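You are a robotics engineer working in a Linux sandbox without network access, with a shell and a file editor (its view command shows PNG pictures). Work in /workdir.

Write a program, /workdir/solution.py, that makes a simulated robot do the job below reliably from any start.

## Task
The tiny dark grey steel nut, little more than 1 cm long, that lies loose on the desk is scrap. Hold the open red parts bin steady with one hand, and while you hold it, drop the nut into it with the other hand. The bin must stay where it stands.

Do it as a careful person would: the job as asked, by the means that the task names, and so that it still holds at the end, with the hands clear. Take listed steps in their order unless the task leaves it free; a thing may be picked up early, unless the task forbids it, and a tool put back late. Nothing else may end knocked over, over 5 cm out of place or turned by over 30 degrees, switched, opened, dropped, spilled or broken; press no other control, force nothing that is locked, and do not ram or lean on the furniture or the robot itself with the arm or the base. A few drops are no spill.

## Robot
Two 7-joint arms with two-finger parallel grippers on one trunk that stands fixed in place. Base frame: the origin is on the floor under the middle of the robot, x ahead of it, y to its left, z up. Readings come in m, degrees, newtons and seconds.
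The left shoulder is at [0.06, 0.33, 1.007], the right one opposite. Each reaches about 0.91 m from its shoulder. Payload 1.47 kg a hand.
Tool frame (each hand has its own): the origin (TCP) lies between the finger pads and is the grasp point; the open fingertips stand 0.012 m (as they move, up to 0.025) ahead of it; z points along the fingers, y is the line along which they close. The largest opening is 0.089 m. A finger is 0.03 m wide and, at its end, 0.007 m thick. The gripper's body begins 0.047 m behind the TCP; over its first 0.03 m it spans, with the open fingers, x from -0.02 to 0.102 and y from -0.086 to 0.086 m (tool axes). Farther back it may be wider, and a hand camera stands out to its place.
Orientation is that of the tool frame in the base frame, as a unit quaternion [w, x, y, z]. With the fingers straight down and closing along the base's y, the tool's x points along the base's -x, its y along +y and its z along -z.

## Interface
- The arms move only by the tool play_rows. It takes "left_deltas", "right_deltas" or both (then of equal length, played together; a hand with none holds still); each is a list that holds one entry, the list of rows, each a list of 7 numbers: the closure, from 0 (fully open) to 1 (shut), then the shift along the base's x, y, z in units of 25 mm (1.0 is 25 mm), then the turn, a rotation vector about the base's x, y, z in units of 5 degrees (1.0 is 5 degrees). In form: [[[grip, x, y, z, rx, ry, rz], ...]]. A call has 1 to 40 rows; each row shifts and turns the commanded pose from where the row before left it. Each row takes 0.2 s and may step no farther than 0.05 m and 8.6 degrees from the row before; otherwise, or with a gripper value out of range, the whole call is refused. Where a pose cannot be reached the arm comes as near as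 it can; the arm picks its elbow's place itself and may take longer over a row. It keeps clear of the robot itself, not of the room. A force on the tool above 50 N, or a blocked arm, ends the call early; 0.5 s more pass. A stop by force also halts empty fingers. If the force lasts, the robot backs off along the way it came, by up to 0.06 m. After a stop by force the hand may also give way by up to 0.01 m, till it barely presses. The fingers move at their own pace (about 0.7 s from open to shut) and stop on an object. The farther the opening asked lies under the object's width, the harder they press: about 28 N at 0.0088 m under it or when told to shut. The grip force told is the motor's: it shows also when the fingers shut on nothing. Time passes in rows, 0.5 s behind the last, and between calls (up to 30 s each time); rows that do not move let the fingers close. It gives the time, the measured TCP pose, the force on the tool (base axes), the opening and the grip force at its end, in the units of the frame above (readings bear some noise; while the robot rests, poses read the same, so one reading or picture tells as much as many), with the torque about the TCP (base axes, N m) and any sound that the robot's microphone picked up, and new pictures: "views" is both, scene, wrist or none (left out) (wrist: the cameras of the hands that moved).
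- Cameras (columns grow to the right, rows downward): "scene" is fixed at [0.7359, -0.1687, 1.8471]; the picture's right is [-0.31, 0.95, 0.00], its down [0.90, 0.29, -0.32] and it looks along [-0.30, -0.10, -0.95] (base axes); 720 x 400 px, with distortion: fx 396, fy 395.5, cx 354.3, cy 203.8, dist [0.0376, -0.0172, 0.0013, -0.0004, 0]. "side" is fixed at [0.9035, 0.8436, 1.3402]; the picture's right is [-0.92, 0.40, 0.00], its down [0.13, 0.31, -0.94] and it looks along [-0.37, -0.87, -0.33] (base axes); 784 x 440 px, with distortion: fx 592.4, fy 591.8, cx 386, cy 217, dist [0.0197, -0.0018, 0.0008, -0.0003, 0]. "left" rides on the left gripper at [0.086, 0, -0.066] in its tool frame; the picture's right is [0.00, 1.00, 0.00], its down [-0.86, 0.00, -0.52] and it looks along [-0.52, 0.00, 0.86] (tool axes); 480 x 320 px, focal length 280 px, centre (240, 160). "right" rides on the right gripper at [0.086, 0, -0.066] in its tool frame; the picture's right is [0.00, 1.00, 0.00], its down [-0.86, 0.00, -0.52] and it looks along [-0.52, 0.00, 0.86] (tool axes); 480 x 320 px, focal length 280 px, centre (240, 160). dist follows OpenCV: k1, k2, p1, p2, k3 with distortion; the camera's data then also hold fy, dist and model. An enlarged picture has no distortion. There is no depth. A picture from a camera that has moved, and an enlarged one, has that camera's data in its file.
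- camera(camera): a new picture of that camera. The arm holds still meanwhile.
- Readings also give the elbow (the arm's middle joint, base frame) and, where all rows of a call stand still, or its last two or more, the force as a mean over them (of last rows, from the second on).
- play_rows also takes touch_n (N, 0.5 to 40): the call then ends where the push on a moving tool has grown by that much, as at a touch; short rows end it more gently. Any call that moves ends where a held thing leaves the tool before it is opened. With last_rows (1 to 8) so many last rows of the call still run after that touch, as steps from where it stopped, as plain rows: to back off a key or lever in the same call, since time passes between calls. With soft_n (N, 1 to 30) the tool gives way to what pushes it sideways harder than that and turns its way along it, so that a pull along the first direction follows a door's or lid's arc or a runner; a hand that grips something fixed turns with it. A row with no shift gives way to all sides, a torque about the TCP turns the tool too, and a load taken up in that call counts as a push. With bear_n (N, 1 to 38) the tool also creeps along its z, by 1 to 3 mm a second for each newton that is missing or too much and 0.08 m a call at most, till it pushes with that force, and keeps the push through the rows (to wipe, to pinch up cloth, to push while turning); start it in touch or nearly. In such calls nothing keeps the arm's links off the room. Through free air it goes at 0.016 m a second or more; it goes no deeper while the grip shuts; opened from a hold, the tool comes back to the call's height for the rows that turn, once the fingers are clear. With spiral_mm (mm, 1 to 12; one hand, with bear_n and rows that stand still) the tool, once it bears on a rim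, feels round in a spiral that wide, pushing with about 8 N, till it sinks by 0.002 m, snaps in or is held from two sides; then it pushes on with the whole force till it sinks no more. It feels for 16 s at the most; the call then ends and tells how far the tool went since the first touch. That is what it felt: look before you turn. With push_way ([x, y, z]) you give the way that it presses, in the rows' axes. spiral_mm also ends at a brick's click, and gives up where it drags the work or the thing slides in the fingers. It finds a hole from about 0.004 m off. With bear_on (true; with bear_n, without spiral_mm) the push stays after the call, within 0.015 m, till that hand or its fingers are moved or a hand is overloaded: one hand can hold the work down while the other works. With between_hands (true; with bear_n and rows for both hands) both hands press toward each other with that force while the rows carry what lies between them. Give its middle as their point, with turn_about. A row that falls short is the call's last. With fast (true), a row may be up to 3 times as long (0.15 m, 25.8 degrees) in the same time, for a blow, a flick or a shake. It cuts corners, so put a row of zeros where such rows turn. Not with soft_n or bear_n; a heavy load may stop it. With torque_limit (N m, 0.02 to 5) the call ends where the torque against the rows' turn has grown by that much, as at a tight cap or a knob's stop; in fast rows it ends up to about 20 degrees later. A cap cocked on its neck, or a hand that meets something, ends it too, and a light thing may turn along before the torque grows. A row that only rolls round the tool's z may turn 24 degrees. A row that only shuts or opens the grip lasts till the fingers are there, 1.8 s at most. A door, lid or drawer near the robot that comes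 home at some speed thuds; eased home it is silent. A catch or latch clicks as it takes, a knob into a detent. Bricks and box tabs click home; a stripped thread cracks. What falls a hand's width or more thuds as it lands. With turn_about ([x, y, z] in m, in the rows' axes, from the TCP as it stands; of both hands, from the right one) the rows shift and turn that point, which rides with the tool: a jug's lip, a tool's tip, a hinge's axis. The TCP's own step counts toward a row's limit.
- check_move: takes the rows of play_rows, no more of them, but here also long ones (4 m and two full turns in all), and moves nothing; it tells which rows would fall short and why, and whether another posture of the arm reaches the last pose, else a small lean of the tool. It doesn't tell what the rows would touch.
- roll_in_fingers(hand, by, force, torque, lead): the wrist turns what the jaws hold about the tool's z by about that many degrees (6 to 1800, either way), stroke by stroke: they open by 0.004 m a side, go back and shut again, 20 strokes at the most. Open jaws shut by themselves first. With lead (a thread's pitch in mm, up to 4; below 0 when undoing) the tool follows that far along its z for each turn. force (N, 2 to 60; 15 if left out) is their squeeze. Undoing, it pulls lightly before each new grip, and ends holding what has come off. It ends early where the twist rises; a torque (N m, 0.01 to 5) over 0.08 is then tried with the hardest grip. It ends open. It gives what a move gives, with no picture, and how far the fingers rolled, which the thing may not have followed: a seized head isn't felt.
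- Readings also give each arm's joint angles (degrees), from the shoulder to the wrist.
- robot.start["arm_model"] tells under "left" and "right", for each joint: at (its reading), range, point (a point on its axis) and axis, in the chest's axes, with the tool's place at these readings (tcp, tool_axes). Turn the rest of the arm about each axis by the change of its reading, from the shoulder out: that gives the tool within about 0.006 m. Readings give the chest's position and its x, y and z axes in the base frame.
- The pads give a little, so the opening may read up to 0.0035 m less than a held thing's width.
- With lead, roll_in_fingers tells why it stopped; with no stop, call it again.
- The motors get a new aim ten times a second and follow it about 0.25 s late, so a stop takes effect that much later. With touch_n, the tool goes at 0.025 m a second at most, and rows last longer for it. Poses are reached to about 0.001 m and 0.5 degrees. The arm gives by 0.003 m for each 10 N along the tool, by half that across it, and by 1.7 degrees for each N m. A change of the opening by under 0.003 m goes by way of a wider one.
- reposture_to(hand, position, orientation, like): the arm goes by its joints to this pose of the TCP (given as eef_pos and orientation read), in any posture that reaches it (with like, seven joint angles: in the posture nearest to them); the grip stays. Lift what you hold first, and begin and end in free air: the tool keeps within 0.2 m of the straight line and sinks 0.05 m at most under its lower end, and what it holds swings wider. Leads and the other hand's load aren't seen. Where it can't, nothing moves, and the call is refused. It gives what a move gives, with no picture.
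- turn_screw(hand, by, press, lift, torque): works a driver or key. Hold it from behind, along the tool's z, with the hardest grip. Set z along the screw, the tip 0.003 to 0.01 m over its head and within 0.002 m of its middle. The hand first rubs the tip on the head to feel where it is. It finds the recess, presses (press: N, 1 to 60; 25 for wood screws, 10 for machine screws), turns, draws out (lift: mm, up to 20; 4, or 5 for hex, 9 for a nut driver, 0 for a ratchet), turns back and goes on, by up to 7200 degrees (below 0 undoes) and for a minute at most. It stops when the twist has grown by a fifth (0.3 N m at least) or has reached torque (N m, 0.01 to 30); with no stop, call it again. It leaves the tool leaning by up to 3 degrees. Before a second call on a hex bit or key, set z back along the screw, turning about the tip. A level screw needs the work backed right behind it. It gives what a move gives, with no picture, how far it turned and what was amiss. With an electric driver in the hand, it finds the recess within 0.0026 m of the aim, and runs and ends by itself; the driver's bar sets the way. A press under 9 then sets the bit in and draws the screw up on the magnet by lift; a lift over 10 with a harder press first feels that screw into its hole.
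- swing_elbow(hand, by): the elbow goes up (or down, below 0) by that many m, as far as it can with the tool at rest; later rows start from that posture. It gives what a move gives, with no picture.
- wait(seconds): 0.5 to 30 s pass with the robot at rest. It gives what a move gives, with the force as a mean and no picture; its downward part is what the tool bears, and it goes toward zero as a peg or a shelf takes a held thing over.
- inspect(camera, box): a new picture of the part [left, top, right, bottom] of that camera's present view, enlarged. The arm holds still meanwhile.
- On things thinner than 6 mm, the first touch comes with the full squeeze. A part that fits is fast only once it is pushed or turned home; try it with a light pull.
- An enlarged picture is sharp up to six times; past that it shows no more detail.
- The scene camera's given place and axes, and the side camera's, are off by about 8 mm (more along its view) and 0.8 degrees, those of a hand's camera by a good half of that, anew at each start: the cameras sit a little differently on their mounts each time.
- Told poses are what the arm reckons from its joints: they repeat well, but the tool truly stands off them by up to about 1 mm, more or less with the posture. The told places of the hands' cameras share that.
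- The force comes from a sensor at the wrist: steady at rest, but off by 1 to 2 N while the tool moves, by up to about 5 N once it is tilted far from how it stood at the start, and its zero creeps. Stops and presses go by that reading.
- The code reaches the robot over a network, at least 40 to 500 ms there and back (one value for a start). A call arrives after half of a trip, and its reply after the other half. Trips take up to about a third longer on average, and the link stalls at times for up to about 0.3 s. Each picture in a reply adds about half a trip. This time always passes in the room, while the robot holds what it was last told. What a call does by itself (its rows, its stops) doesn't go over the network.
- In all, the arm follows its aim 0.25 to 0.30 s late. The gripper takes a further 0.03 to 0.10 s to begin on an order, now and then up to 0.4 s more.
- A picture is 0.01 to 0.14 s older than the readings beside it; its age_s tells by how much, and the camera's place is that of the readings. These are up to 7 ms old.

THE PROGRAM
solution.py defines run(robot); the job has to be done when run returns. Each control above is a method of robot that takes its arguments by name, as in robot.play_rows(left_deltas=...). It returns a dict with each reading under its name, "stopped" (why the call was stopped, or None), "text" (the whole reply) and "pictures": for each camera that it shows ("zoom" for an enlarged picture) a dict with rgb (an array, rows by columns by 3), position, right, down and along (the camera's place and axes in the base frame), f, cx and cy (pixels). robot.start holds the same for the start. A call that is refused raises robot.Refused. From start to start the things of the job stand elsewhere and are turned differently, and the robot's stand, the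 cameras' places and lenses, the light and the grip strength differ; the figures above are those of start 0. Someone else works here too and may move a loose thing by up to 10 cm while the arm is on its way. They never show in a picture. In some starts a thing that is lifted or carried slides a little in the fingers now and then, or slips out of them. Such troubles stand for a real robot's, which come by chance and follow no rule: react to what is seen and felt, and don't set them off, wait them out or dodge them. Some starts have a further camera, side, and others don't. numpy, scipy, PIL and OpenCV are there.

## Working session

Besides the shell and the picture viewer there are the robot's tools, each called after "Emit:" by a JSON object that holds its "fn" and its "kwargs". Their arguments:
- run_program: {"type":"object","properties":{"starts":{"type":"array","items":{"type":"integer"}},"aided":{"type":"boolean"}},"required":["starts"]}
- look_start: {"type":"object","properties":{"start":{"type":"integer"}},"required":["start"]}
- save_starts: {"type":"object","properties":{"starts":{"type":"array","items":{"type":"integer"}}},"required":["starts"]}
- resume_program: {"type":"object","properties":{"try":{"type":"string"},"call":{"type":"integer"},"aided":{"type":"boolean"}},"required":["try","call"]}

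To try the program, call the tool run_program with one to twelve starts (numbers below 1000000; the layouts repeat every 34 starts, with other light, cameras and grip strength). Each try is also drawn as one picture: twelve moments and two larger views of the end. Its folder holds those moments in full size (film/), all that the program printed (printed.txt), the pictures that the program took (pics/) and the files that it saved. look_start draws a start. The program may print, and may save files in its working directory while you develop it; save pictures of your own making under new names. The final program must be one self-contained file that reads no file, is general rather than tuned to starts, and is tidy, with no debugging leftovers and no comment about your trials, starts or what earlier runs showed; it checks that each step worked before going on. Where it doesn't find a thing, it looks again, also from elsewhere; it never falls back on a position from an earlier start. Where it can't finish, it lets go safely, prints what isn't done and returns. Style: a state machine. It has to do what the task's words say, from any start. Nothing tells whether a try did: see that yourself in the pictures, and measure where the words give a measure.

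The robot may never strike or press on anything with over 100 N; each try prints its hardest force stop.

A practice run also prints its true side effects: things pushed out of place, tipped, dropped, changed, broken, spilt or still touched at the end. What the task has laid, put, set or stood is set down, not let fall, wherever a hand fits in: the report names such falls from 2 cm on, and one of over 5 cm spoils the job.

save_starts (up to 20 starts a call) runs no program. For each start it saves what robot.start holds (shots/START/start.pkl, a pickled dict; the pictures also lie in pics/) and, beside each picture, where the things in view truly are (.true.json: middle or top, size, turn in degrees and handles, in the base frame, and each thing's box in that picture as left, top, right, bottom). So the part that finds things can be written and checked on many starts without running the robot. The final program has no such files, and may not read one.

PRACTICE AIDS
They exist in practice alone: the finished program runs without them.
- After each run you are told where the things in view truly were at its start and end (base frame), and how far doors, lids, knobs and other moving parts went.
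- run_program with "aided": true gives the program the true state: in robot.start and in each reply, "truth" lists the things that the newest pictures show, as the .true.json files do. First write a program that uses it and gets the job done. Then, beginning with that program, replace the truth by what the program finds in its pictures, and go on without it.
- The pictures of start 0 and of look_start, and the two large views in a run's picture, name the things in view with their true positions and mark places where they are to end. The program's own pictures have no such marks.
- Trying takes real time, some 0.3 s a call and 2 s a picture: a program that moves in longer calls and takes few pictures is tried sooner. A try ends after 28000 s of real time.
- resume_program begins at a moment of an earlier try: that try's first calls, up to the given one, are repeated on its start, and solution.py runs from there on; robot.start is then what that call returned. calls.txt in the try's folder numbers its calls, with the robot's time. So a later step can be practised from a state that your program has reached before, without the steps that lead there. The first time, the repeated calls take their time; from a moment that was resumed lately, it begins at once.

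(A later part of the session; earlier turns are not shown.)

View /tmp/m2.png

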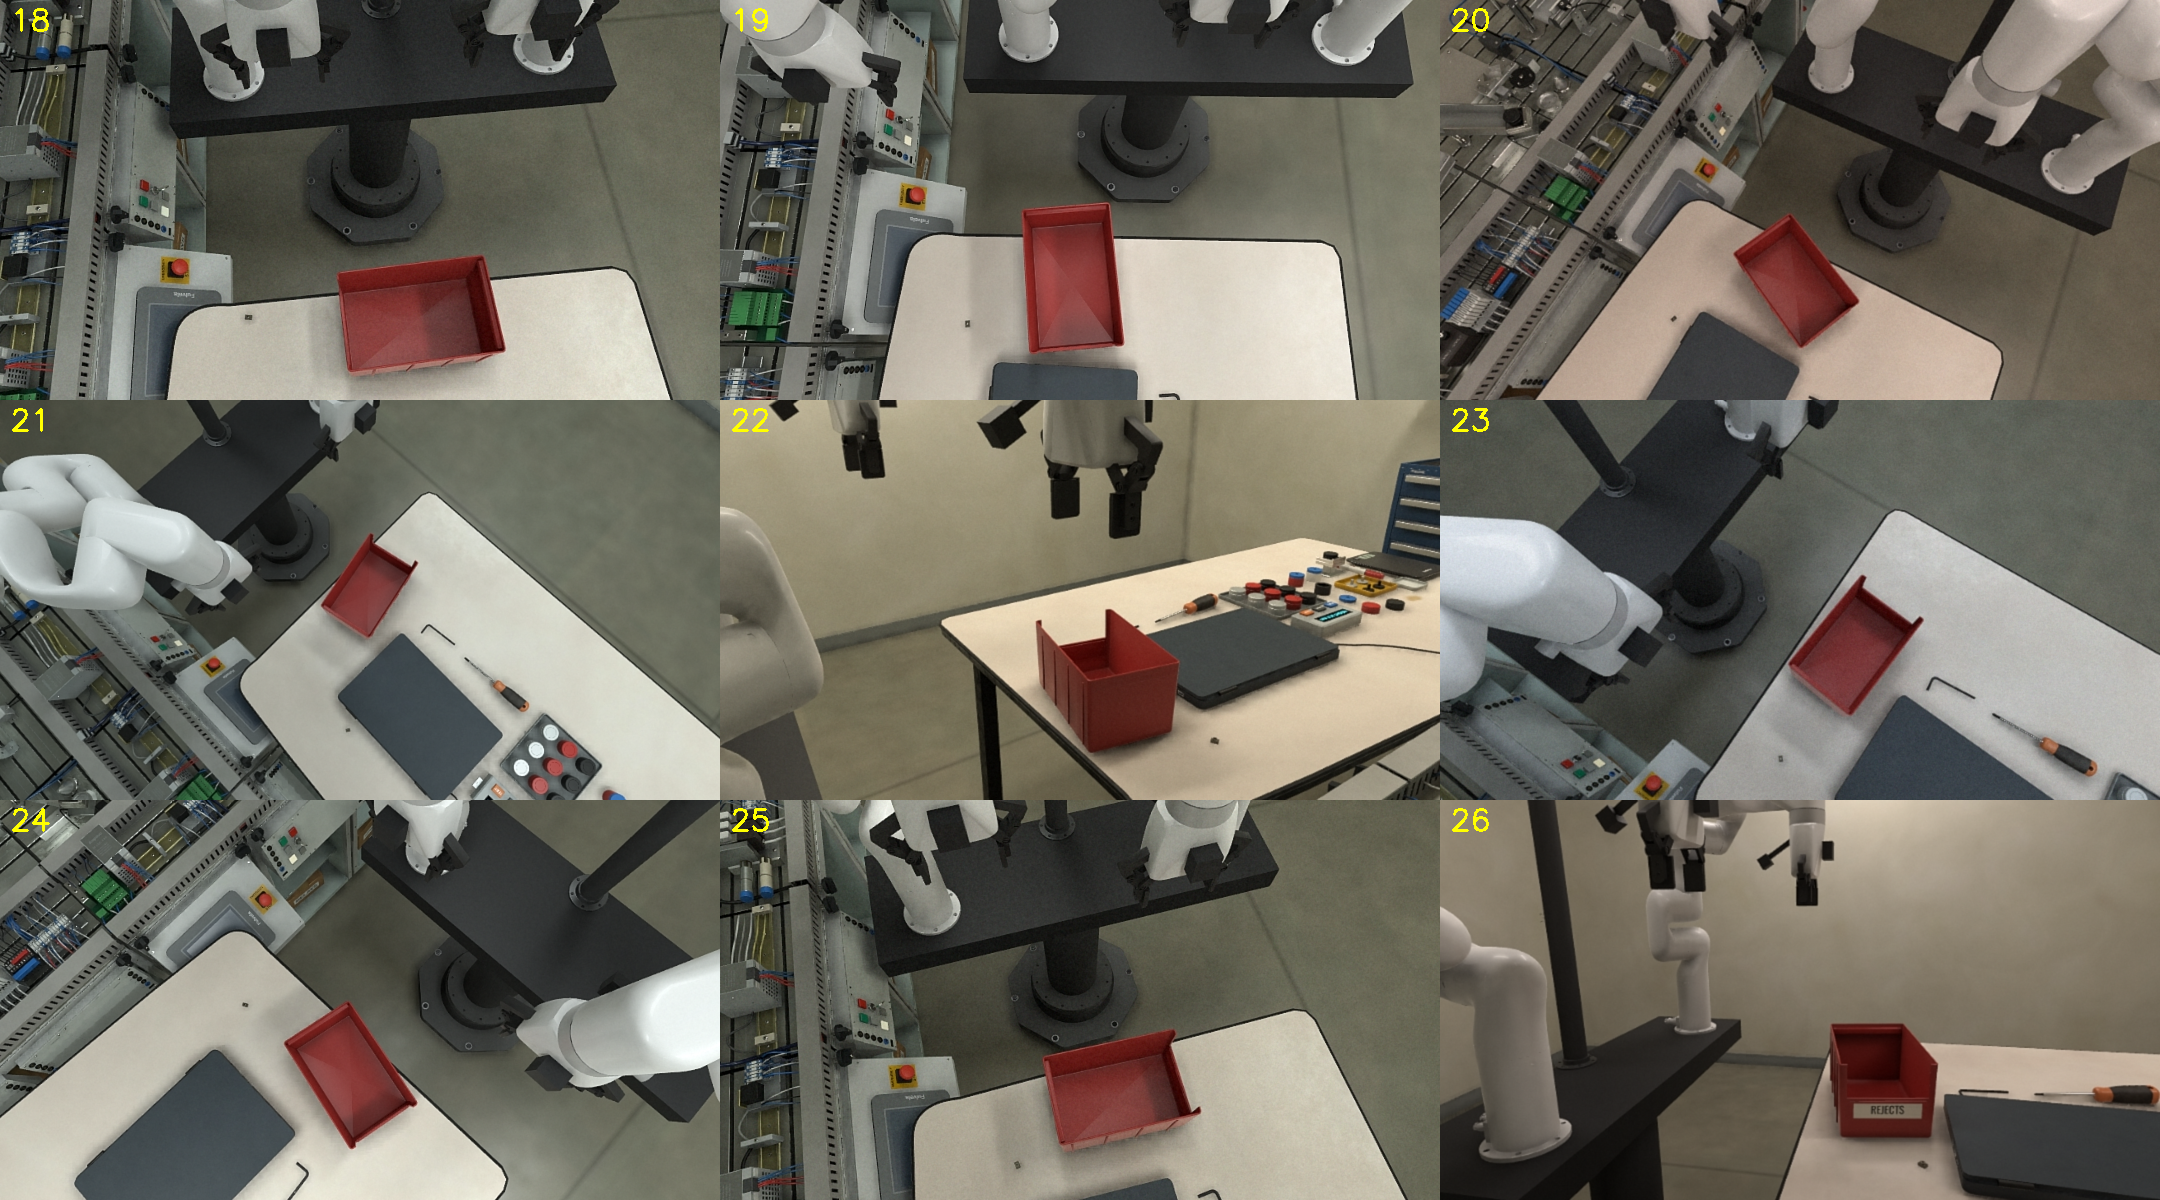

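View /tmp/m3.png

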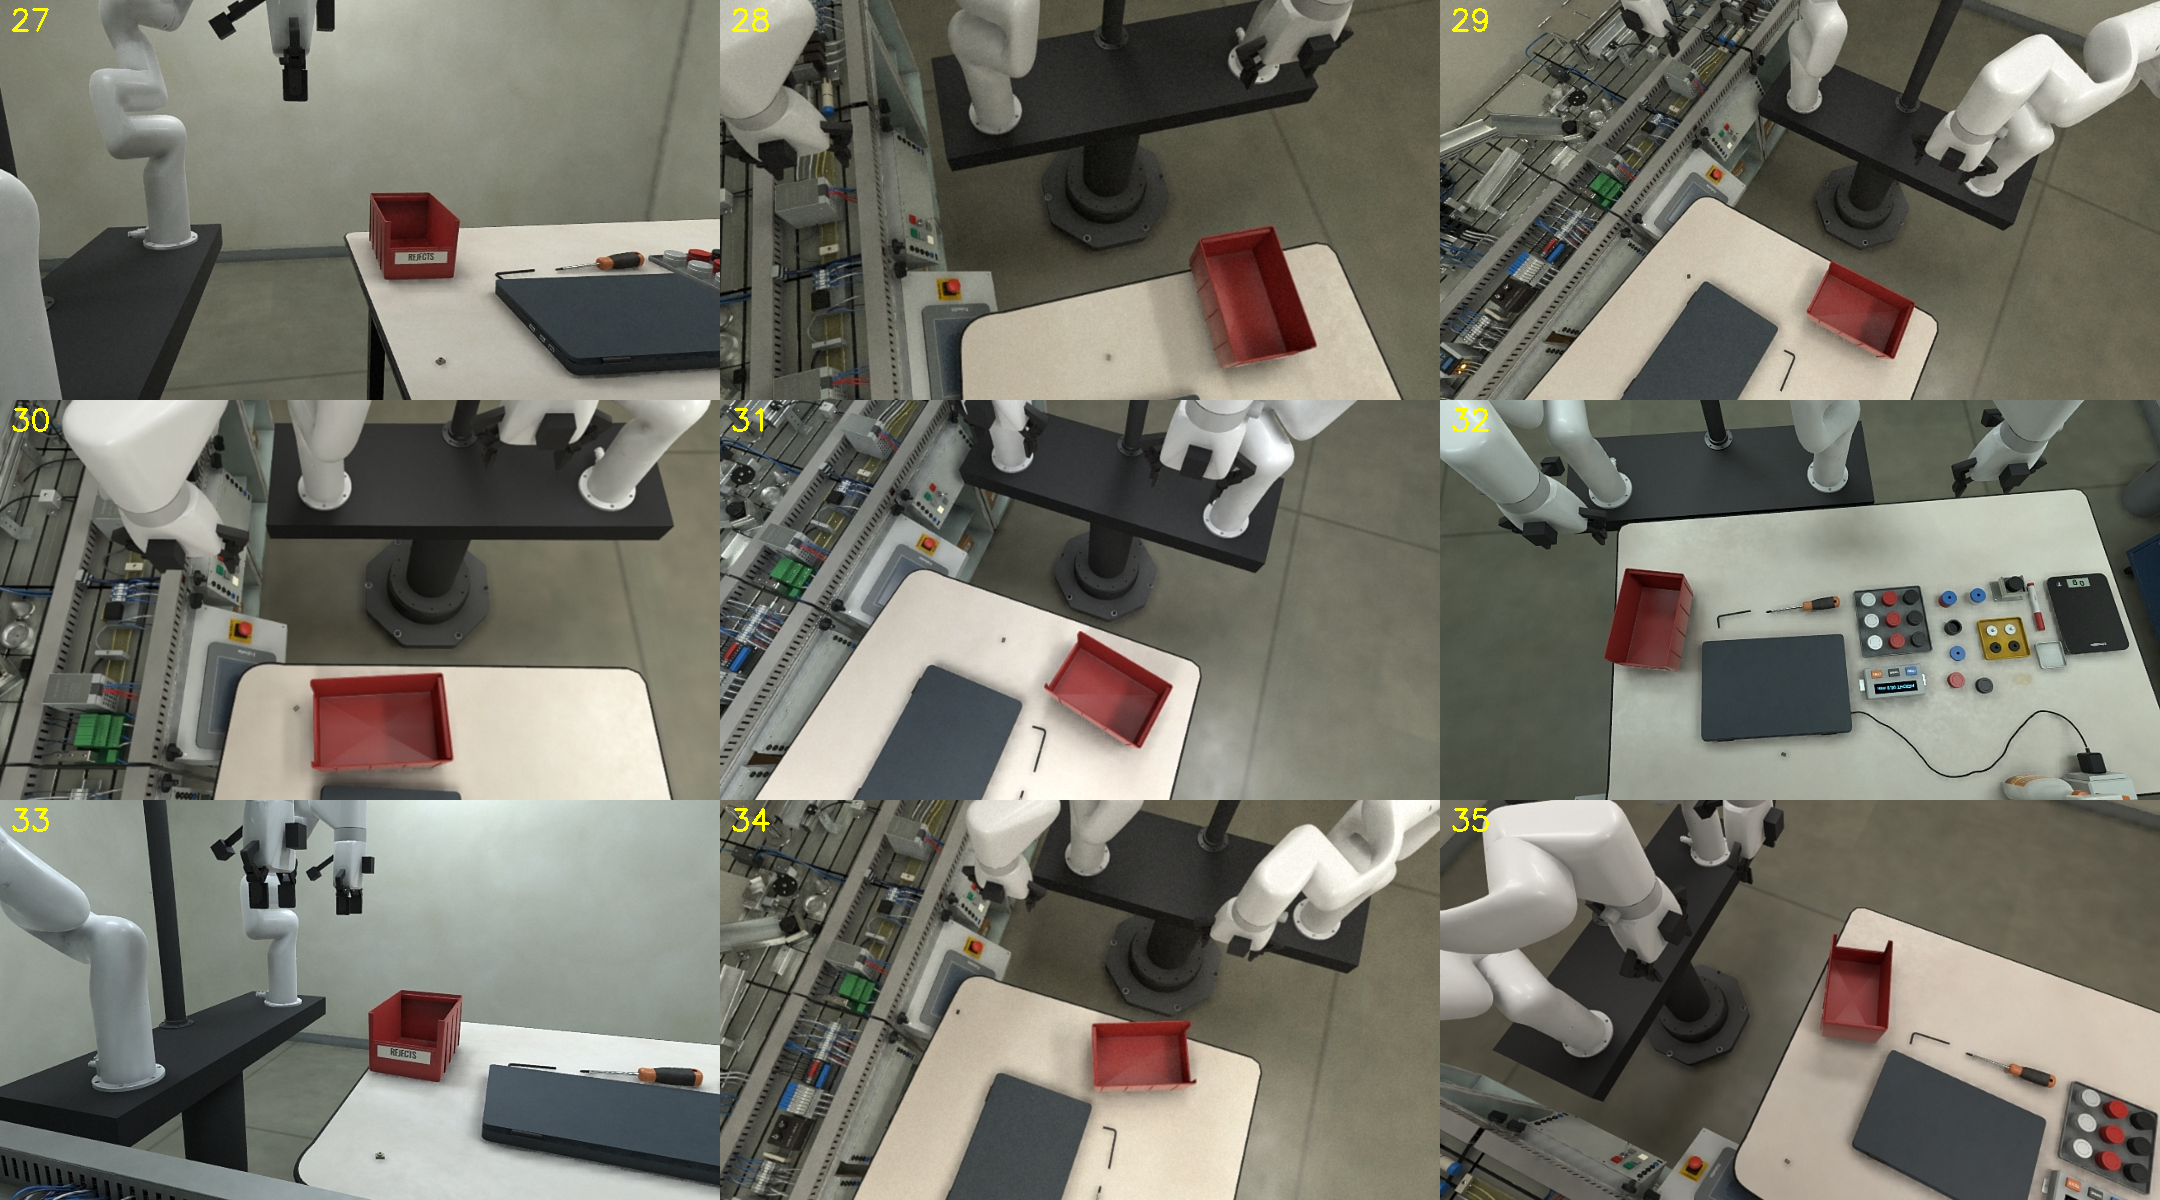

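```bash
cd /workdir; cat > /tmp/a.py <<'E'
import pickle, json, numpy as np, cv2, glob
for i in range(40):
    seen={}
    for f in glob.glob(f'shots/{i}/pics/*.true.json'):
        t=json.load(open(f))
        for x in t['things']:
            if x['name']=='slot nut': seen[f.split('_')[-1][:-10]]=x
    print(i, seen)
E
python3 /tmp/a.py
```

```text
0 {}
1 {'side': {'name': 'slot nut', 'centre': [0.657, -0.4, 0.753], 'size': [0.012, 0.008, 0.006], 'yaw': 168.0, 'tilt': 0, 'foot_top_z': [0.75, 0.756], 'box': [247, 387, 255, 397]}, 'scene': {'name': 'slot nut', 'centre': [0.657, -0.4, 0.753], 'size': [0.012, 0.008, 0.006], 'yaw': 168.0, 'tilt': 0, 'foot_top_z': [0.75, 0.756], 'box': [226, 253, 232, 260]}, 'right': {'name': 'slot nut', 'centre': [0.657, -0.4, 0.753], 'size': [0.012, 0.008, 0.006], 'yaw': 168.0, 'tilt': 0, 'foot_top_z': [0.75, 0.756]}, 'left': {'name': 'slot nut', 'centre': [0.657, -0.4, 0.753], 'size': [0.012, 0.008, 0.006], 'yaw': 168.0, 'tilt': 0, 'foot_top_z': [0.75, 0.756], 'box': [12, 183, 18, 189]}}
2 {'side': {'name': 'slot nut', 'centre': [0.574, -0.236, 0.753], 'size': [0.012, 0.008, 0.006], 'yaw': -20.0, 'tilt': 0, 'foot_top_z': [0.75, 0.756], 'box': [480, 387, 490, 396]}, 'scene': {'name': 'slot nut', 'centre': [0.574, -0.236, 0.753], 'size': [0.012, 0.008, 0.006], 'yaw': -20.0, 'tilt': 0, 'foot_top_z': [0.75, 0.756], 'box': [261, 327, 267, 335]}, 'right': {'name': 'slot nut', 'centre': [0.574, -0.236, 0.753], 'size': [0.012, 0.008, 0.006], 'yaw': -20.0, 'tilt': 0, 'foot_top_z': [0.75, 0.756]}, 'left': {'name': 'slot nut', 'centre': [0.574, -0.236, 0.753], 'size': [0.012, 0.008, 0.006], 'yaw': -20.0, 'tilt': 0, 'foot_top_z': [0.75, 0.756], 'box': [42, 172, 49, 180]}}
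3 {'side': {'name': 'slot nut', 'centre': [0.779, -0.489, 0.753], 'size': [0.012, 0.008, 0.006], 'yaw': 74.0, 'tilt': 0, 'foot_top_z': [0.75, 0.756], 'box': [194, 278, 200, 283]}, 'scene': {'name': 'slot nut', 'centre': [0.779, -0.489, 0.753], 'size': [0.012, 0.008, 0.006], 'yaw': 74.0, 'tilt': 0, 'foot_top_z': [0.75, 0.756], 'box': [481, 323, 486, 328]}, 'right': {'name': 'slot nut', 'centre': [0.779, -0.489, 0.753], 'size': [0.012, 0.008, 0.006], 'yaw': 74.0, 'tilt': 0, 'foot_top_z': [0.75, 0.756]}, 'left': {'name': 'slot nut', 'centre': [0.779, -0.489, 0.753], 'size': [0.012, 0.008, 0.006], 'yaw': 74.0, 'tilt': 0, 'foot_top_z': [0.75, 0.756]}}
4 {'side': {'name': 'slot nut', 'centre': [0.622, -0.331, 0.753], 'size': [0.012, 0.008, 0.006], 'yaw': 59.0, 'tilt': 0, 'foot_top_z': [0.75, 0.756], 'box': [393, 323, 400, 329]}, 'scene': {'name': 'slot nut', 'centre': [0.622, -0.331, 0.753], 'size': [0.012, 0.008, 0.006], 'yaw': 59.0, 'tilt': 0, 'foot_top_z': [0.75, 0.756]}, 'right': {'name': 'slot nut', 'centre': [0.622, -0.331, 0.753], 'size': [0.012, 0.008, 0.006], 'yaw': 59.0, 'tilt': 0, 'foot_top_z': [0.75, 0.756]}, 'left': {'name': 'slot nut', 'centre': [0.622, -0.331, 0.753], 'size': [0.012, 0.008, 0.006], 'yaw': 59.0, 'tilt': 0, 'foot_top_z': [0.75, 0.756], 'box': [45, 168, 53, 174]}}
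5 {'side': {'name': 'slot nut', 'centre': [0.721, -0.305, 0.753], 'size': [0.012, 0.008, 0.006], 'yaw': -105.0, 'tilt': 0, 'foot_top_z': [0.75, 0.756], 'box': [226, 314, 232, 320]}, 'scene': {'name': 'slot nut', 'centre': [0.721, -0.305, 0.753], 'size': [0.012, 0.008, 0.006], 'yaw': -105.0, 'tilt': 0, 'foot_top_z': [0.75, 0.756], 'box': [348, 349, 354, 355]}, 'right': {'name': 'slot nut', 'centre': [0.721, -0.305, 0.753], 'size': [0.012, 0.008, 0.006], 'yaw': -105.0, 'tilt': 0, 'foot_top_z': [0.75, 0.756]}, 'left': {'name': 'slot nut', 'centre': [0.721, -0.305, 0.753], 'size': [0.012, 0.008, 0.006], 'yaw': -105.0, 'tilt': 0, 'foot_top_z': [0.75, 0.756]}}
6 {'side': {'name': 'slot nut', 'centre': [0.921, -0.317, 0.753], 'size': [0.012, 0.008, 0.006], 'yaw': -164.0, 'tilt': 0, 'foot_top_z': [0.75, 0.756], 'box': [472, 385, 483, 393]}, 'scene': {'name': 'slot nut', 'centre': [0.921, -0.317, 0.753], 'size': [0.012, 0.008, 0.006], 'yaw': -164.0, 'tilt': 0, 'foot_top_z': [0.75, 0.756]}, 'right': {'name': 'slot nut', 'centre': [0.921, -0.317, 0.753], 'size': [0.012, 0.008, 0.006], 'yaw': -164.0, 'tilt': 0, 'foot_top_z': [0.75, 0.756]}, 'left': {'name': 'slot nut', 'centre': [0.921, -0.317, 0.753], 'size': [0.012, 0.008, 0.006], 'yaw': -164.0, 'tilt': 0, 'foot_top_z': [0.75, 0.756]}}
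7 {'side': {'name': 'slot nut', 'centre': [0.695, -0.427, 0.753], 'size': [0.012, 0.008, 0.006], 'yaw': -169.0, 'tilt': 0, 'foot_top_z': [0.75, 0.756], 'box': [160, 364, 169, 371]}, 'scene': {'name': 'slot nut', 'centre': [0.695, -0.427, 0.753], 'size': [0.012, 0.008, 0.006], 'yaw': -169.0, 'tilt': 0, 'foot_top_z': [0.75, 0.756]}, 'right': {'name': 'slot nut', 'centre': [0.695, -0.427, 0.753], 'size': [0.012, 0.008, 0.006], 'yaw': -169.0, 'tilt': 0, 'foot_top_z': [0.75, 0.756]}, 'left': {'name': 'slot nut', 'centre': [0.695, -0.427, 0.753], 'size': [0.012, 0.008, 0.006], 'yaw': -169.0, 'tilt': 0, 'foot_top_z': [0.75, 0.756]}}
8 {'side': {'name': 'slot nut', 'centre': [0.772, -0.476, 0.753], 'size': [0.012, 0.008, 0.006], 'yaw': -129.0, 'tilt': 0, 'foot_top_z': [0.75, 0.756], 'box': [580, 356, 587, 363]}, 'scene': {'name': 'slot nut', 'centre': [0.772, -0.476, 0.753], 'size': [0.012, 0.008, 0.006], 'yaw': -129.0, 'tilt': 0, 'foot_top_z': [0.75, 0.756]}, 'right': {'name': 'slot nut', 'centre': [0.772, -0.476, 0.753], 'size': [0.012, 0.008, 0.006], 'yaw': -129.0, 'tilt': 0, 'foot_top_z': [0.75, 0.756]}, 'left': {'name': 'slot nut', 'centre': [0.772, -0.476, 0.753], 'size': [0.012, 0.008, 0.006], 'yaw': -129.0, 'tilt': 0, 'foot_top_z': [0.75, 0.756]}}
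9 {'side': {'name': 'slot nut', 'centre': [0.521, -0.377, 0.753], 'size': [0.012, 0.008, 0.006], 'yaw': 6.0, 'tilt': 0, 'foot_top_z': [0.75, 0.756], 'box': [282, 394, 292, 403]}, 'scene': {'name': 'slot nut', 'centre': [0.521, -0.377, 0.753], 'size': [0.012, 0.008, 0.006], 'yaw': 6.0, 'tilt': 0, 'foot_top_z': [0.75, 0.756], 'box': [229, 202, 235, 209]}, 'right': {'name': 'slot nut', 'centre': [0.521, -0.377, 0.753], 'size': [0.012, 0.008, 0.006], 'yaw': 6.0, 'tilt': 0, 'foot_top_z': [0.75, 0.756], 'box': [167, 136, 173, 144]}, 'left': {'name': 'slot nut', 'centre': [0.521, -0.377, 0.753], 'size': [0.012, 0.008, 0.006], 'yaw': 6.0, 'tilt': 0, 'foot_top_z': [0.75, 0.756], 'box': [20, 160, 28, 167]}}
10 {}
11 {'side': {'name': 'slot nut', 'centre': [0.549, -0.288, 0.753], 'size': [0.012, 0.008, 0.006], 'yaw': -82.0, 'tilt': 0, 'foot_top_z': [0.75, 0.756], 'box': [345, 386, 356, 395]}, 'scene': {'name': 'slot nut', 'centre': [0.549, -0.288, 0.753], 'size': [0.012, 0.008, 0.006], 'yaw': -82.0, 'tilt': 0, 'foot_top_z': [0.75, 0.756], 'box': [260, 329, 268, 336]}, 'right': {'name': 'slot nut', 'centre': [0.549, -0.288, 0.753], 'size': [0.012, 0.008, 0.006], 'yaw': -82.0, 'tilt': 0, 'foot_top_z': [0.75, 0.756]}, 'left': {'name': 'slot nut', 'centre': [0.549, -0.288, 0.753], 'size': [0.012, 0.008, 0.006], 'yaw': -82.0, 'tilt': 0, 'foot_top_z': [0.75, 0.756], 'box': [45, 146, 53, 152]}}
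12 {'side': {'name': 'slot nut', 'centre': [0.636, -0.39, 0.753], 'size': [0.012, 0.008, 0.006], 'yaw': -145.0, 'tilt': 0, 'foot_top_z': [0.75, 0.756], 'box': [226, 341, 235, 347]}, 'scene': {'name': 'slot nut', 'centre': [0.636, -0.39, 0.753], 'size': [0.012, 0.008, 0.006], 'yaw': -145.0, 'tilt': 0, 'foot_top_z': [0.75, 0.756], 'box': [256, 326, 264, 334]}, 'right': {'name': 'slot nut', 'centre': [0.636, -0.39, 0.753], 'size': [0.012, 0.008, 0.006], 'yaw': -145.0, 'tilt': 0, 'foot_top_z': [0.75, 0.756]}, 'left': {'name': 'slot nut', 'centre': [0.636, -0.39, 0.753], 'size': [0.012, 0.008, 0.006], 'yaw': -145.0, 'tilt': 0, 'foot_top_z': [0.75, 0.756], 'box': [42, 171, 50, 178]}}
13 {'side': {'name': 'slot nut', 'centre': [0.562, -0.385, 0.753], 'size': [0.012, 0.008, 0.006], 'yaw': 163.0, 'tilt': 0, 'foot_top_z': [0.75, 0.756], 'box': [541, 380, 551, 388]}, 'scene': {'name': 'slot nut', 'centre': [0.562, -0.385, 0.753], 'size': [0.012, 0.008, 0.006], 'yaw': 163.0, 'tilt': 0, 'foot_top_z': [0.75, 0.756], 'box': [304, 354, 313, 362]}, 'right': {'name': 'slot nut', 'centre': [0.562, -0.385, 0.753], 'size': [0.012, 0.008, 0.006], 'yaw': 163.0, 'tilt': 0, 'foot_top_z': [0.75, 0.756], 'box': [265, 165, 272, 173]}, 'left': {'name': 'slot nut', 'centre': [0.562, -0.385, 0.753], 'size': [0.012, 0.008, 0.006], 'yaw': 163.0, 'tilt': 0, 'foot_top_z': [0.75, 0.756]}}
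14 {'side': {'name': 'slot nut', 'centre': [0.635, -0.29, 0.753], 'size': [0.012, 0.008, 0.006], 'yaw': 76.0, 'tilt': 0, 'foot_top_z': [0.75, 0.756], 'box': [274, 396, 284, 405]}, 'scene': {'name': 'slot nut', 'centre': [0.635, -0.29, 0.753], 'size': [0.012, 0.008, 0.006], 'yaw': 76.0, 'tilt': 0, 'foot_top_z': [0.75, 0.756], 'box': [239, 209, 245, 215]}, 'right': {'name': 'slot nut', 'centre': [0.635, -0.29, 0.753], 'size': [0.012, 0.008, 0.006], 'yaw': 76.0, 'tilt': 0, 'foot_top_z': [0.75, 0.756], 'box': [211, 166, 219, 172]}, 'left': {'name': 'slot nut', 'centre': [0.635, -0.29, 0.753], 'size': [0.012, 0.008, 0.006], 'yaw': 76.0, 'tilt': 0, 'foot_top_z': [0.75, 0.756]}}
15 {'side': {'name': 'slot nut', 'centre': [0.801, -0.321, 0.753], 'size': [0.012, 0.008, 0.006], 'yaw': 3.0, 'tilt': 0, 'foot_top_z': [0.75, 0.756], 'box': [260, 386, 268, 395]}, 'scene': {'name': 'slot nut', 'centre': [0.801, -0.321, 0.753], 'size': [0.012, 0.008, 0.006], 'yaw': 3.0, 'tilt': 0, 'foot_top_z': [0.75, 0.756], 'box': [262, 359, 267, 365]}, 'right': {'name': 'slot nut', 'centre': [0.801, -0.321, 0.753], 'size': [0.012, 0.008, 0.006], 'yaw': 3.0, 'tilt': 0, 'foot_top_z': [0.75, 0.756]}, 'left': {'name': 'slot nut', 'centre': [0.801, -0.321, 0.753], 'size': [0.012, 0.008, 0.006], 'yaw': 3.0, 'tilt': 0, 'foot_top_z': [0.75, 0.756]}}
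16 {}
17 {}
18 {'side': {'name': 'slot nut', 'centre': [0.572, -0.312, 0.753], 'size': [0.012, 0.008, 0.006], 'yaw': -100.0, 'tilt': 0, 'foot_top_z': [0.75, 0.756], 'box': [339, 389, 351, 399]}, 'scene': {'name': 'slot nut', 'centre': [0.572, -0.312, 0.753], 'size': [0.012, 0.008, 0.006], 'yaw': -100.0, 'tilt': 0, 'foot_top_z': [0.75, 0.756], 'box': [245, 314, 252, 320]}, 'right': {'name': 'slot nut', 'centre': [0.572, -0.312, 0.753], 'size': [0.012, 0.008, 0.006], 'yaw': -100.0, 'tilt': 0, 'foot_top_z': [0.75, 0.756], 'box': [173, 183, 180, 189]}, 'left': {'name': 'slot nut', 'centre': [0.572, -0.312, 0.753], 'size': [0.012, 0.008, 0.006], 'yaw': -100.0, 'tilt': 0, 'foot_top_z': [0.75, 0.756], 'box': [42, 145, 50, 150]}}
19 {'side': {'name': 'slot nut', 'centre': [0.661, -0.416, 0.753], 'size': [0.012, 0.008, 0.006], 'yaw': 6.0, 'tilt': 0, 'foot_top_z': [0.75, 0.756], 'box': [310, 386, 318, 395]}, 'scene': {'name': 'slot nut', 'centre': [0.661, -0.416, 0.753], 'size': [0.012, 0.008, 0.006], 'yaw': 6.0, 'tilt': 0, 'foot_top_z': [0.75, 0.756], 'box': [245, 320, 250, 327]}, 'right': {'name': 'slot nut', 'centre': [0.661, -0.416, 0.753], 'size': [0.012, 0.008, 0.006], 'yaw': 6.0, 'tilt': 0, 'foot_top_z': [0.75, 0.756], 'box': [289, 206, 294, 213]}, 'left': {'name': 'slot nut', 'centre': [0.661, -0.416, 0.753], 'size': [0.012, 0.008, 0.006], 'yaw': 6.0, 'tilt': 0, 'foot_top_z': [0.75, 0.756]}}
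20 {'side': {'name': 'slot nut', 'centre': [0.821, -0.361, 0.753], 'size': [0.012, 0.008, 0.006], 'yaw': 159.0, 'tilt': 0, 'foot_top_z': [0.75, 0.756], 'box': [200, 340, 208, 347]}, 'scene': {'name': 'slot nut', 'centre': [0.821, -0.361, 0.753], 'size': [0.012, 0.008, 0.006], 'yaw': 159.0, 'tilt': 0, 'foot_top_z': [0.75, 0.756], 'box': [230, 315, 237, 322]}, 'right': {'name': 'slot nut', 'centre': [0.821, -0.361, 0.753], 'size': [0.012, 0.008, 0.006], 'yaw': 159.0, 'tilt': 0, 'foot_top_z': [0.75, 0.756]}, 'left': {'name': 'slot nut', 'centre': [0.821, -0.361, 0.753], 'size': [0.012, 0.008, 0.006], 'yaw': 159.0, 'tilt': 0, 'foot_top_z': [0.75, 0.756]}}
21 {}
22 {'side': {'name': 'slot nut', 'centre': [0.681, -0.382, 0.753], 'size': [0.012, 0.008, 0.006], 'yaw': 122.0, 'tilt': 0, 'foot_top_z': [0.75, 0.756], 'box': [245, 318, 252, 323]}, 'scene': {'name': 'slot nut', 'centre': [0.681, -0.382, 0.753], 'size': [0.012, 0.008, 0.006], 'yaw': 122.0, 'tilt': 0, 'foot_top_z': [0.75, 0.756], 'box': [490, 337, 500, 345]}, 'right': {'name': 'slot nut', 'centre': [0.681, -0.382, 0.753], 'size': [0.012, 0.008, 0.006], 'yaw': 122.0, 'tilt': 0, 'foot_top_z': [0.75, 0.756]}, 'left': {'name': 'slot nut', 'centre': [0.681, -0.382, 0.753], 'size': [0.012, 0.008, 0.006], 'yaw': 122.0, 'tilt': 0, 'foot_top_z': [0.75, 0.756]}}
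23 {'side': {'name': 'slot nut', 'centre': [0.6, -0.306, 0.753], 'size': [0.012, 0.008, 0.006], 'yaw': 133.0, 'tilt': 0, 'foot_top_z': [0.75, 0.756], 'box': [342, 393, 348, 402]}, 'scene': {'name': 'slot nut', 'centre': [0.6, -0.306, 0.753], 'size': [0.012, 0.008, 0.006], 'yaw': 133.0, 'tilt': 0, 'foot_top_z': [0.75, 0.756], 'box': [338, 356, 343, 362]}, 'right': {'name': 'slot nut', 'centre': [0.6, -0.306, 0.753], 'size': [0.012, 0.008, 0.006], 'yaw': 133.0, 'tilt': 0, 'foot_top_z': [0.75, 0.756], 'box': [219, 177, 227, 184]}, 'left': {'name': 'slot nut', 'centre': [0.6, -0.306, 0.753], 'size': [0.012, 0.008, 0.006], 'yaw': 133.0, 'tilt': 0, 'foot_top_z': [0.75, 0.756]}}
24 {'side': {'name': 'slot nut', 'centre': [0.619, -0.386, 0.753], 'size': [0.012, 0.008, 0.006], 'yaw': 118.0, 'tilt': 0, 'foot_top_z': [0.75, 0.756], 'box': [238, 296, 247, 302]}, 'scene': {'name': 'slot nut', 'centre': [0.619, -0.386, 0.753], 'size': [0.012, 0.008, 0.006], 'yaw': 118.0, 'tilt': 0, 'foot_top_z': [0.75, 0.756], 'box': [242, 202, 248, 207]}, 'right': {'name': 'slot nut', 'centre': [0.619, -0.386, 0.753], 'size': [0.012, 0.008, 0.006], 'yaw': 118.0, 'tilt': 0, 'foot_top_z': [0.75, 0.756]}, 'left': {'name': 'slot nut', 'centre': [0.619, -0.386, 0.753], 'size': [0.012, 0.008, 0.006], 'yaw': 118.0, 'tilt': 0, 'foot_top_z': [0.75, 0.756], 'box': [10, 180, 19, 186]}}
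25 {'side': {'name': 'slot nut', 'centre': [0.644, -0.264, 0.753], 'size': [0.012, 0.008, 0.006], 'yaw': -171.0, 'tilt': 0, 'foot_top_z': [0.75, 0.756], 'box': [242, 362, 252, 369]}, 'scene': {'name': 'slot nut', 'centre': [0.644, -0.264, 0.753], 'size': [0.012, 0.008, 0.006], 'yaw': -171.0, 'tilt': 0, 'foot_top_z': [0.75, 0.756], 'box': [294, 360, 301, 370]}, 'right': {'name': 'slot nut', 'centre': [0.644, -0.264, 0.753], 'size': [0.012, 0.008, 0.006], 'yaw': -171.0, 'tilt': 0, 'foot_top_z': [0.75, 0.756]}, 'left': {'name': 'slot nut', 'centre': [0.644, -0.264, 0.753], 'size': [0.012, 0.008, 0.006], 'yaw': -171.0, 'tilt': 0, 'foot_top_z': [0.75, 0.756]}}
26 {'side': {'name': 'slot nut', 'centre': [0.682, -0.309, 0.753], 'size': [0.012, 0.008, 0.006], 'yaw': 139.0, 'tilt': 0, 'foot_top_z': [0.75, 0.756], 'box': [241, 386, 251, 394]}, 'scene': {'name': 'slot nut', 'centre': [0.682, -0.309, 0.753], 'size': [0.012, 0.008, 0.006], 'yaw': 139.0, 'tilt': 0, 'foot_top_z': [0.75, 0.756], 'box': [478, 360, 488, 369]}, 'right': {'name': 'slot nut', 'centre': [0.682, -0.309, 0.753], 'size': [0.012, 0.008, 0.006], 'yaw': 139.0, 'tilt': 0, 'foot_top_z': [0.75, 0.756]}, 'left': {'name': 'slot nut', 'centre': [0.682, -0.309, 0.753], 'size': [0.012, 0.008, 0.006], 'yaw': 139.0, 'tilt': 0, 'foot_top_z': [0.75, 0.756], 'box': [40, 179, 47, 186]}}
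27 {'side': {'name': 'slot nut', 'centre': [0.561, -0.26, 0.753], 'size': [0.012, 0.008, 0.006], 'yaw': -158.0, 'tilt': 0, 'foot_top_z': [0.75, 0.756], 'box': [260, 320, 267, 326]}, 'scene': {'name': 'slot nut', 'centre': [0.561, -0.26, 0.753], 'size': [0.012, 0.008, 0.006], 'yaw': -158.0, 'tilt': 0, 'foot_top_z': [0.75, 0.756], 'box': [435, 357, 446, 366]}, 'right': {'name': 'slot nut', 'centre': [0.561, -0.26, 0.753], 'size': [0.012, 0.008, 0.006], 'yaw': -158.0, 'tilt': 0, 'foot_top_z': [0.75, 0.756], 'box': [168, 166, 175, 173]}, 'left': {'name': 'slot nut', 'centre': [0.561, -0.26, 0.753], 'size': [0.012, 0.008, 0.006], 'yaw': -158.0, 'tilt': 0, 'foot_top_z': [0.75, 0.756], 'box': [30, 151, 38, 158]}}
28 {'side': {'name': 'slot nut', 'centre': [0.681, -0.207, 0.753], 'size': [0.012, 0.008, 0.006], 'yaw': 157.0, 'tilt': 0, 'foot_top_z': [0.75, 0.756], 'box': [261, 337, 271, 345]}, 'scene': {'name': 'slot nut', 'centre': [0.681, -0.207, 0.753], 'size': [0.012, 0.008, 0.006], 'yaw': 157.0, 'tilt': 0, 'foot_top_z': [0.75, 0.756], 'box': [386, 354, 391, 360]}, 'right': {'name': 'slot nut', 'centre': [0.681, -0.207, 0.753], 'size': [0.012, 0.008, 0.006], 'yaw': 157.0, 'tilt': 0, 'foot_top_z': [0.75, 0.756]}, 'left': {'name': 'slot nut', 'centre': [0.681, -0.207, 0.753], 'size': [0.012, 0.008, 0.006], 'yaw': 157.0, 'tilt': 0, 'foot_top_z': [0.75, 0.756]}}
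29 {'side': {'name': 'slot nut', 'centre': [0.789, -0.313, 0.753], 'size': [0.012, 0.008, 0.006], 'yaw': 43.0, 'tilt': 0, 'foot_top_z': [0.75, 0.756], 'box': [203, 272, 210, 278]}, 'scene': {'name': 'slot nut', 'centre': [0.789, -0.313, 0.753], 'size': [0.012, 0.008, 0.006], 'yaw': 43.0, 'tilt': 0, 'foot_top_z': [0.75, 0.756]}, 'right': {'name': 'slot nut', 'centre': [0.789, -0.313, 0.753], 'size': [0.012, 0.008, 0.006], 'yaw': 43.0, 'tilt': 0, 'foot_top_z': [0.75, 0.756]}, 'left': {'name': 'slot nut', 'centre': [0.789, -0.313, 0.753], 'size': [0.012, 0.008, 0.006], 'yaw': 43.0, 'tilt': 0, 'foot_top_z': [0.75, 0.756]}}
30 {'side': {'name': 'slot nut', 'centre': [0.585, -0.367, 0.753], 'size': [0.012, 0.008, 0.006], 'yaw': -46.0, 'tilt': 0, 'foot_top_z': [0.75, 0.756], 'box': [391, 390, 401, 399]}, 'scene': {'name': 'slot nut', 'centre': [0.585, -0.367, 0.753], 'size': [0.012, 0.008, 0.006], 'yaw': -46.0, 'tilt': 0, 'foot_top_z': [0.75, 0.756], 'box': [293, 304, 300, 312]}, 'right': {'name': 'slot nut', 'centre': [0.585, -0.367, 0.753], 'size': [0.012, 0.008, 0.006], 'yaw': -46.0, 'tilt': 0, 'foot_top_z': [0.75, 0.756], 'box': [297, 136, 306, 144]}, 'left': {'name': 'slot nut', 'centre': [0.585, -0.367, 0.753], 'size': [0.012, 0.008, 0.006], 'yaw': -46.0, 'tilt': 0, 'foot_top_z': [0.75, 0.756]}}
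31 {'side': {'name': 'slot nut', 'centre': [0.608, -0.12, 0.753], 'size': [0.012, 0.008, 0.006], 'yaw': 6.0, 'tilt': 0, 'foot_top_z': [0.75, 0.756], 'box': [452, 391, 461, 399]}, 'scene': {'name': 'slot nut', 'centre': [0.608, -0.12, 0.753], 'size': [0.012, 0.008, 0.006], 'yaw': 6.0, 'tilt': 0, 'foot_top_z': [0.75, 0.756]}, 'right': {'name': 'slot nut', 'centre': [0.608, -0.12, 0.753], 'size': [0.012, 0.008, 0.006], 'yaw': 6.0, 'tilt': 0, 'foot_top_z': [0.75, 0.756]}, 'left': {'name': 'slot nut', 'centre': [0.608, -0.12, 0.753], 'size': [0.012, 0.008, 0.006], 'yaw': 6.0, 'tilt': 0, 'foot_top_z': [0.75, 0.756], 'box': [100, 172, 106, 178]}}
32 {'side': {'name': 'slot nut', 'centre': [0.861, 0.125, 0.753], 'size': [0.012, 0.008, 0.006], 'yaw': -115.0, 'tilt': 0, 'foot_top_z': [0.75, 0.756], 'box': [605, 343, 615, 350]}, 'scene': {'name': 'slot nut', 'centre': [0.861, 0.125, 0.753], 'size': [0.012, 0.008, 0.006], 'yaw': -115.0, 'tilt': 0, 'foot_top_z': [0.75, 0.756]}, 'right': {'name': 'slot nut', 'centre': [0.861, 0.125, 0.753], 'size': [0.012, 0.008, 0.006], 'yaw': -115.0, 'tilt': 0, 'foot_top_z': [0.75, 0.756]}, 'left': {'name': 'slot nut', 'centre': [0.861, 0.125, 0.753], 'size': [0.012, 0.008, 0.006], 'yaw': -115.0, 'tilt': 0, 'foot_top_z': [0.75, 0.756]}}
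33 {'side': {'name': 'slot nut', 'centre': [0.597, -0.449, 0.753], 'size': [0.012, 0.008, 0.006], 'yaw': 18.0, 'tilt': 0, 'foot_top_z': [0.75, 0.756], 'box': [533, 388, 543, 397]}, 'scene': {'name': 'slot nut', 'centre': [0.597, -0.449, 0.753], 'size': [0.012, 0.008, 0.006], 'yaw': 18.0, 'tilt': 0, 'foot_top_z': [0.75, 0.756], 'box': [375, 351, 385, 359]}, 'right': {'name': 'slot nut', 'centre': [0.597, -0.449, 0.753], 'size': [0.012, 0.008, 0.006], 'yaw': 18.0, 'tilt': 0, 'foot_top_z': [0.75, 0.756], 'box': [148, 190, 156, 197]}, 'left': {'name': 'slot nut', 'centre': [0.597, -0.449, 0.753], 'size': [0.012, 0.008, 0.006], 'yaw': 18.0, 'tilt': 0, 'foot_top_z': [0.75, 0.756]}}
34 {'side': {'name': 'slot nut', 'centre': [0.608, -0.516, 0.753], 'size': [0.012, 0.008, 0.006], 'yaw': -177.0, 'tilt': 0, 'foot_top_z': [0.75, 0.756], 'box': [252, 263, 258, 267]}, 'scene': {'name': 'slot nut', 'centre': [0.608, -0.516, 0.753], 'size': [0.012, 0.008, 0.006], 'yaw': -177.0, 'tilt': 0, 'foot_top_z': [0.75, 0.756]}, 'right': {'name': 'slot nut', 'centre': [0.608, -0.516, 0.753], 'size': [0.012, 0.008, 0.006], 'yaw': -177.0, 'tilt': 0, 'foot_top_z': [0.75, 0.756], 'box': [170, 169, 177, 176]}, 'left': {'name': 'slot nut', 'centre': [0.608, -0.516, 0.753], 'size': [0.012, 0.008, 0.006], 'yaw': -177.0, 'tilt': 0, 'foot_top_z': [0.75, 0.756]}}
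35 {'side': {'name': 'slot nut', 'centre': [0.657, -0.4, 0.753], 'size': [0.012, 0.008, 0.006], 'yaw': 168.0, 'tilt': 0, 'foot_top_z': [0.75, 0.756], 'box': [424, 271, 432, 275]}, 'scene': {'name': 'slot nut', 'centre': [0.657, -0.4, 0.753], 'size': [0.012, 0.008, 0.006], 'yaw': 168.0, 'tilt': 0, 'foot_top_z': [0.75, 0.756]}, 'right': {'name': 'slot nut', 'centre': [0.657, -0.4, 0.753], 'size': [0.012, 0.008, 0.006], 'yaw': 168.0, 'tilt': 0, 'foot_top_z': [0.75, 0.756]}, 'left': {'name': 'slot nut', 'centre': [0.657, -0.4, 0.753], 'size': [0.012, 0.008, 0.006], 'yaw': 168.0, 'tilt': 0, 'foot_top_z': [0.75, 0.756], 'box': [0, 199, 6, 206]}}
36 {'side': {'name': 'slot nut', 'centre': [0.574, -0.236, 0.753], 'size': [0.012, 0.008, 0.006], 'yaw': -20.0, 'tilt': 0, 'foot_top_z': [0.75, 0.756], 'box': [297, 283, 303, 287]}, 'scene': {'name': 'slot nut', 'centre': [0.574, -0.236, 0.753], 'size': [0.012, 0.008, 0.006], 'yaw': -20.0, 'tilt': 0, 'foot_top_z': [0.75, 0.756], 'box': [383, 358, 394, 366]}, 'right': {'name': 'slot nut', 'centre': [0.574, -0.236, 0.753], 'size': [0.012, 0.008, 0.006], 'yaw': -20.0, 'tilt': 0, 'foot_top_z': [0.75, 0.756]}, 'left': {'name': 'slot nut', 'centre': [0.574, -0.236, 0.753], 'size': [0.012, 0.008, 0.006], 'yaw': -20.0, 'tilt': 0, 'foot_top_z': [0.75, 0.756]}}
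37 {}
38 {'side': {'name': 'slot nut', 'centre': [0.622, -0.331, 0.753], 'size': [0.012, 0.008, 0.006], 'yaw': 59.0, 'tilt': 0, 'foot_top_z': [0.75, 0.756], 'box': [448, 393, 458, 403]}, 'scene': {'name': 'slot nut', 'centre': [0.622, -0.331, 0.753], 'size': [0.012, 0.008, 0.006], 'yaw': 59.0, 'tilt': 0, 'foot_top_z': [0.75, 0.756], 'box': [280, 351, 287, 356]}, 'right': {'name': 'slot nut', 'centre': [0.622, -0.331, 0.753], 'size': [0.012, 0.008, 0.006], 'yaw': 59.0, 'tilt': 0, 'foot_top_z': [0.75, 0.756]}, 'left': {'name': 'slot nut', 'centre': [0.622, -0.331, 0.753], 'size': [0.012, 0.008, 0.006], 'yaw': 59.0, 'tilt': 0, 'foot_top_z': [0.75, 0.756], 'box': [64, 169, 72, 175]}}
39 {'side': {'name': 'slot nut', 'centre': [0.721, -0.305, 0.753], 'size': [0.012, 0.008, 0.006], 'yaw': -105.0, 'tilt': 0, 'foot_top_z': [0.75, 0.756], 'box': [495, 341, 503, 347]}, 'scene': {'name': 'slot nut', 'centre': [0.721, -0.305, 0.753], 'size': [0.012, 0.008, 0.006], 'yaw': -105.0, 'tilt': 0, 'foot_top_z': [0.75, 0.756], 'box': [337, 362, 344, 367]}, 'right': {'name': 'slot nut', 'centre': [0.721, -0.305, 0.753], 'size': [0.012, 0.008, 0.006], 'yaw': -105.0, 'tilt': 0, 'foot_top_z': [0.75, 0.756]}, 'left': {'name': 'slot nut', 'centre': [0.721, -0.305, 0.753], 'size': [0.012, 0.008, 0.006], 'yaw': -105.0, 'tilt': 0, 'foot_top_z': [0.75, 0.756]}}
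```

```bash
cd /workdir
cat > solution.py <<'E'
import numpy as np, pickle
from scipy.spatial.transform import Rotation as Rot
def run(robot):
    s=robot.start
    out={}
    out['z1']=robot.inspect(camera='side',box=[260,250,440,400])
    out['z2']=robot.inspect(camera='scene',box=[360,250,490,340])
    out['z3']=robot.inspect(camera='side',box=[380,50,600,220])
    r=robot.check_move(right_deltas=[[[0,14,6,-6,0,0,0],[0,0,0,0,0,0,18]]]); print(r['text']); print(r.keys())
    r=robot.check_move(right_deltas=[[[0,28,6,-6,0,0,0]]]); print(r['text'])
    r=robot.check_move(right_deltas=[[[0,5,26,-2,0,0,0]]]); print(r['text'])
    r=robot.reposture_to(hand='right',position=[0.62,-0.48,0.92],orientation=[0,1,0,0]); print(r['text'])
    out['a']=robot.camera(camera='right')
    r=robot.play_rows(right_deltas=[[[0.7,0,-0.7,-1,0,0,0]]*2+[[0.7,0,0,-1,0,0,0]]*2],views='wrist'); print(r['text'])
    out['b']=r
    out['c']=robot.inspect(camera='right',box=[180,140,300,260])
    r=robot.play_rows(right_deltas=[[[0.7,1,1,0,0,0,0]]+[[0.7,0,0,-0.4,0,0,0]]*6],touch_n=2); print(r['text'])
    r=robot.wait(seconds=1); print(r['text'])
    r=robot.play_rows(right_deltas=[[[0.7,0,0,1.9,0,0,0]]*3]); print(r['text'])
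    r=robot.reposture_to(hand='left',position=[0.58,0.12,1.0],orientation=[0,0.7071,-0.7071,0]); print(r['text'])
    r=robot.play_rows(left_deltas=[[[1,0,0,0,0,0,0]]],views='both'); print(r['text'])
    out['d']=r
    out['e']=robot.inspect(camera='side',box=[200,30,500,300])
    pickle.dump(out,open('out.pkl','wb'))
E
```

```text
(no output)
```

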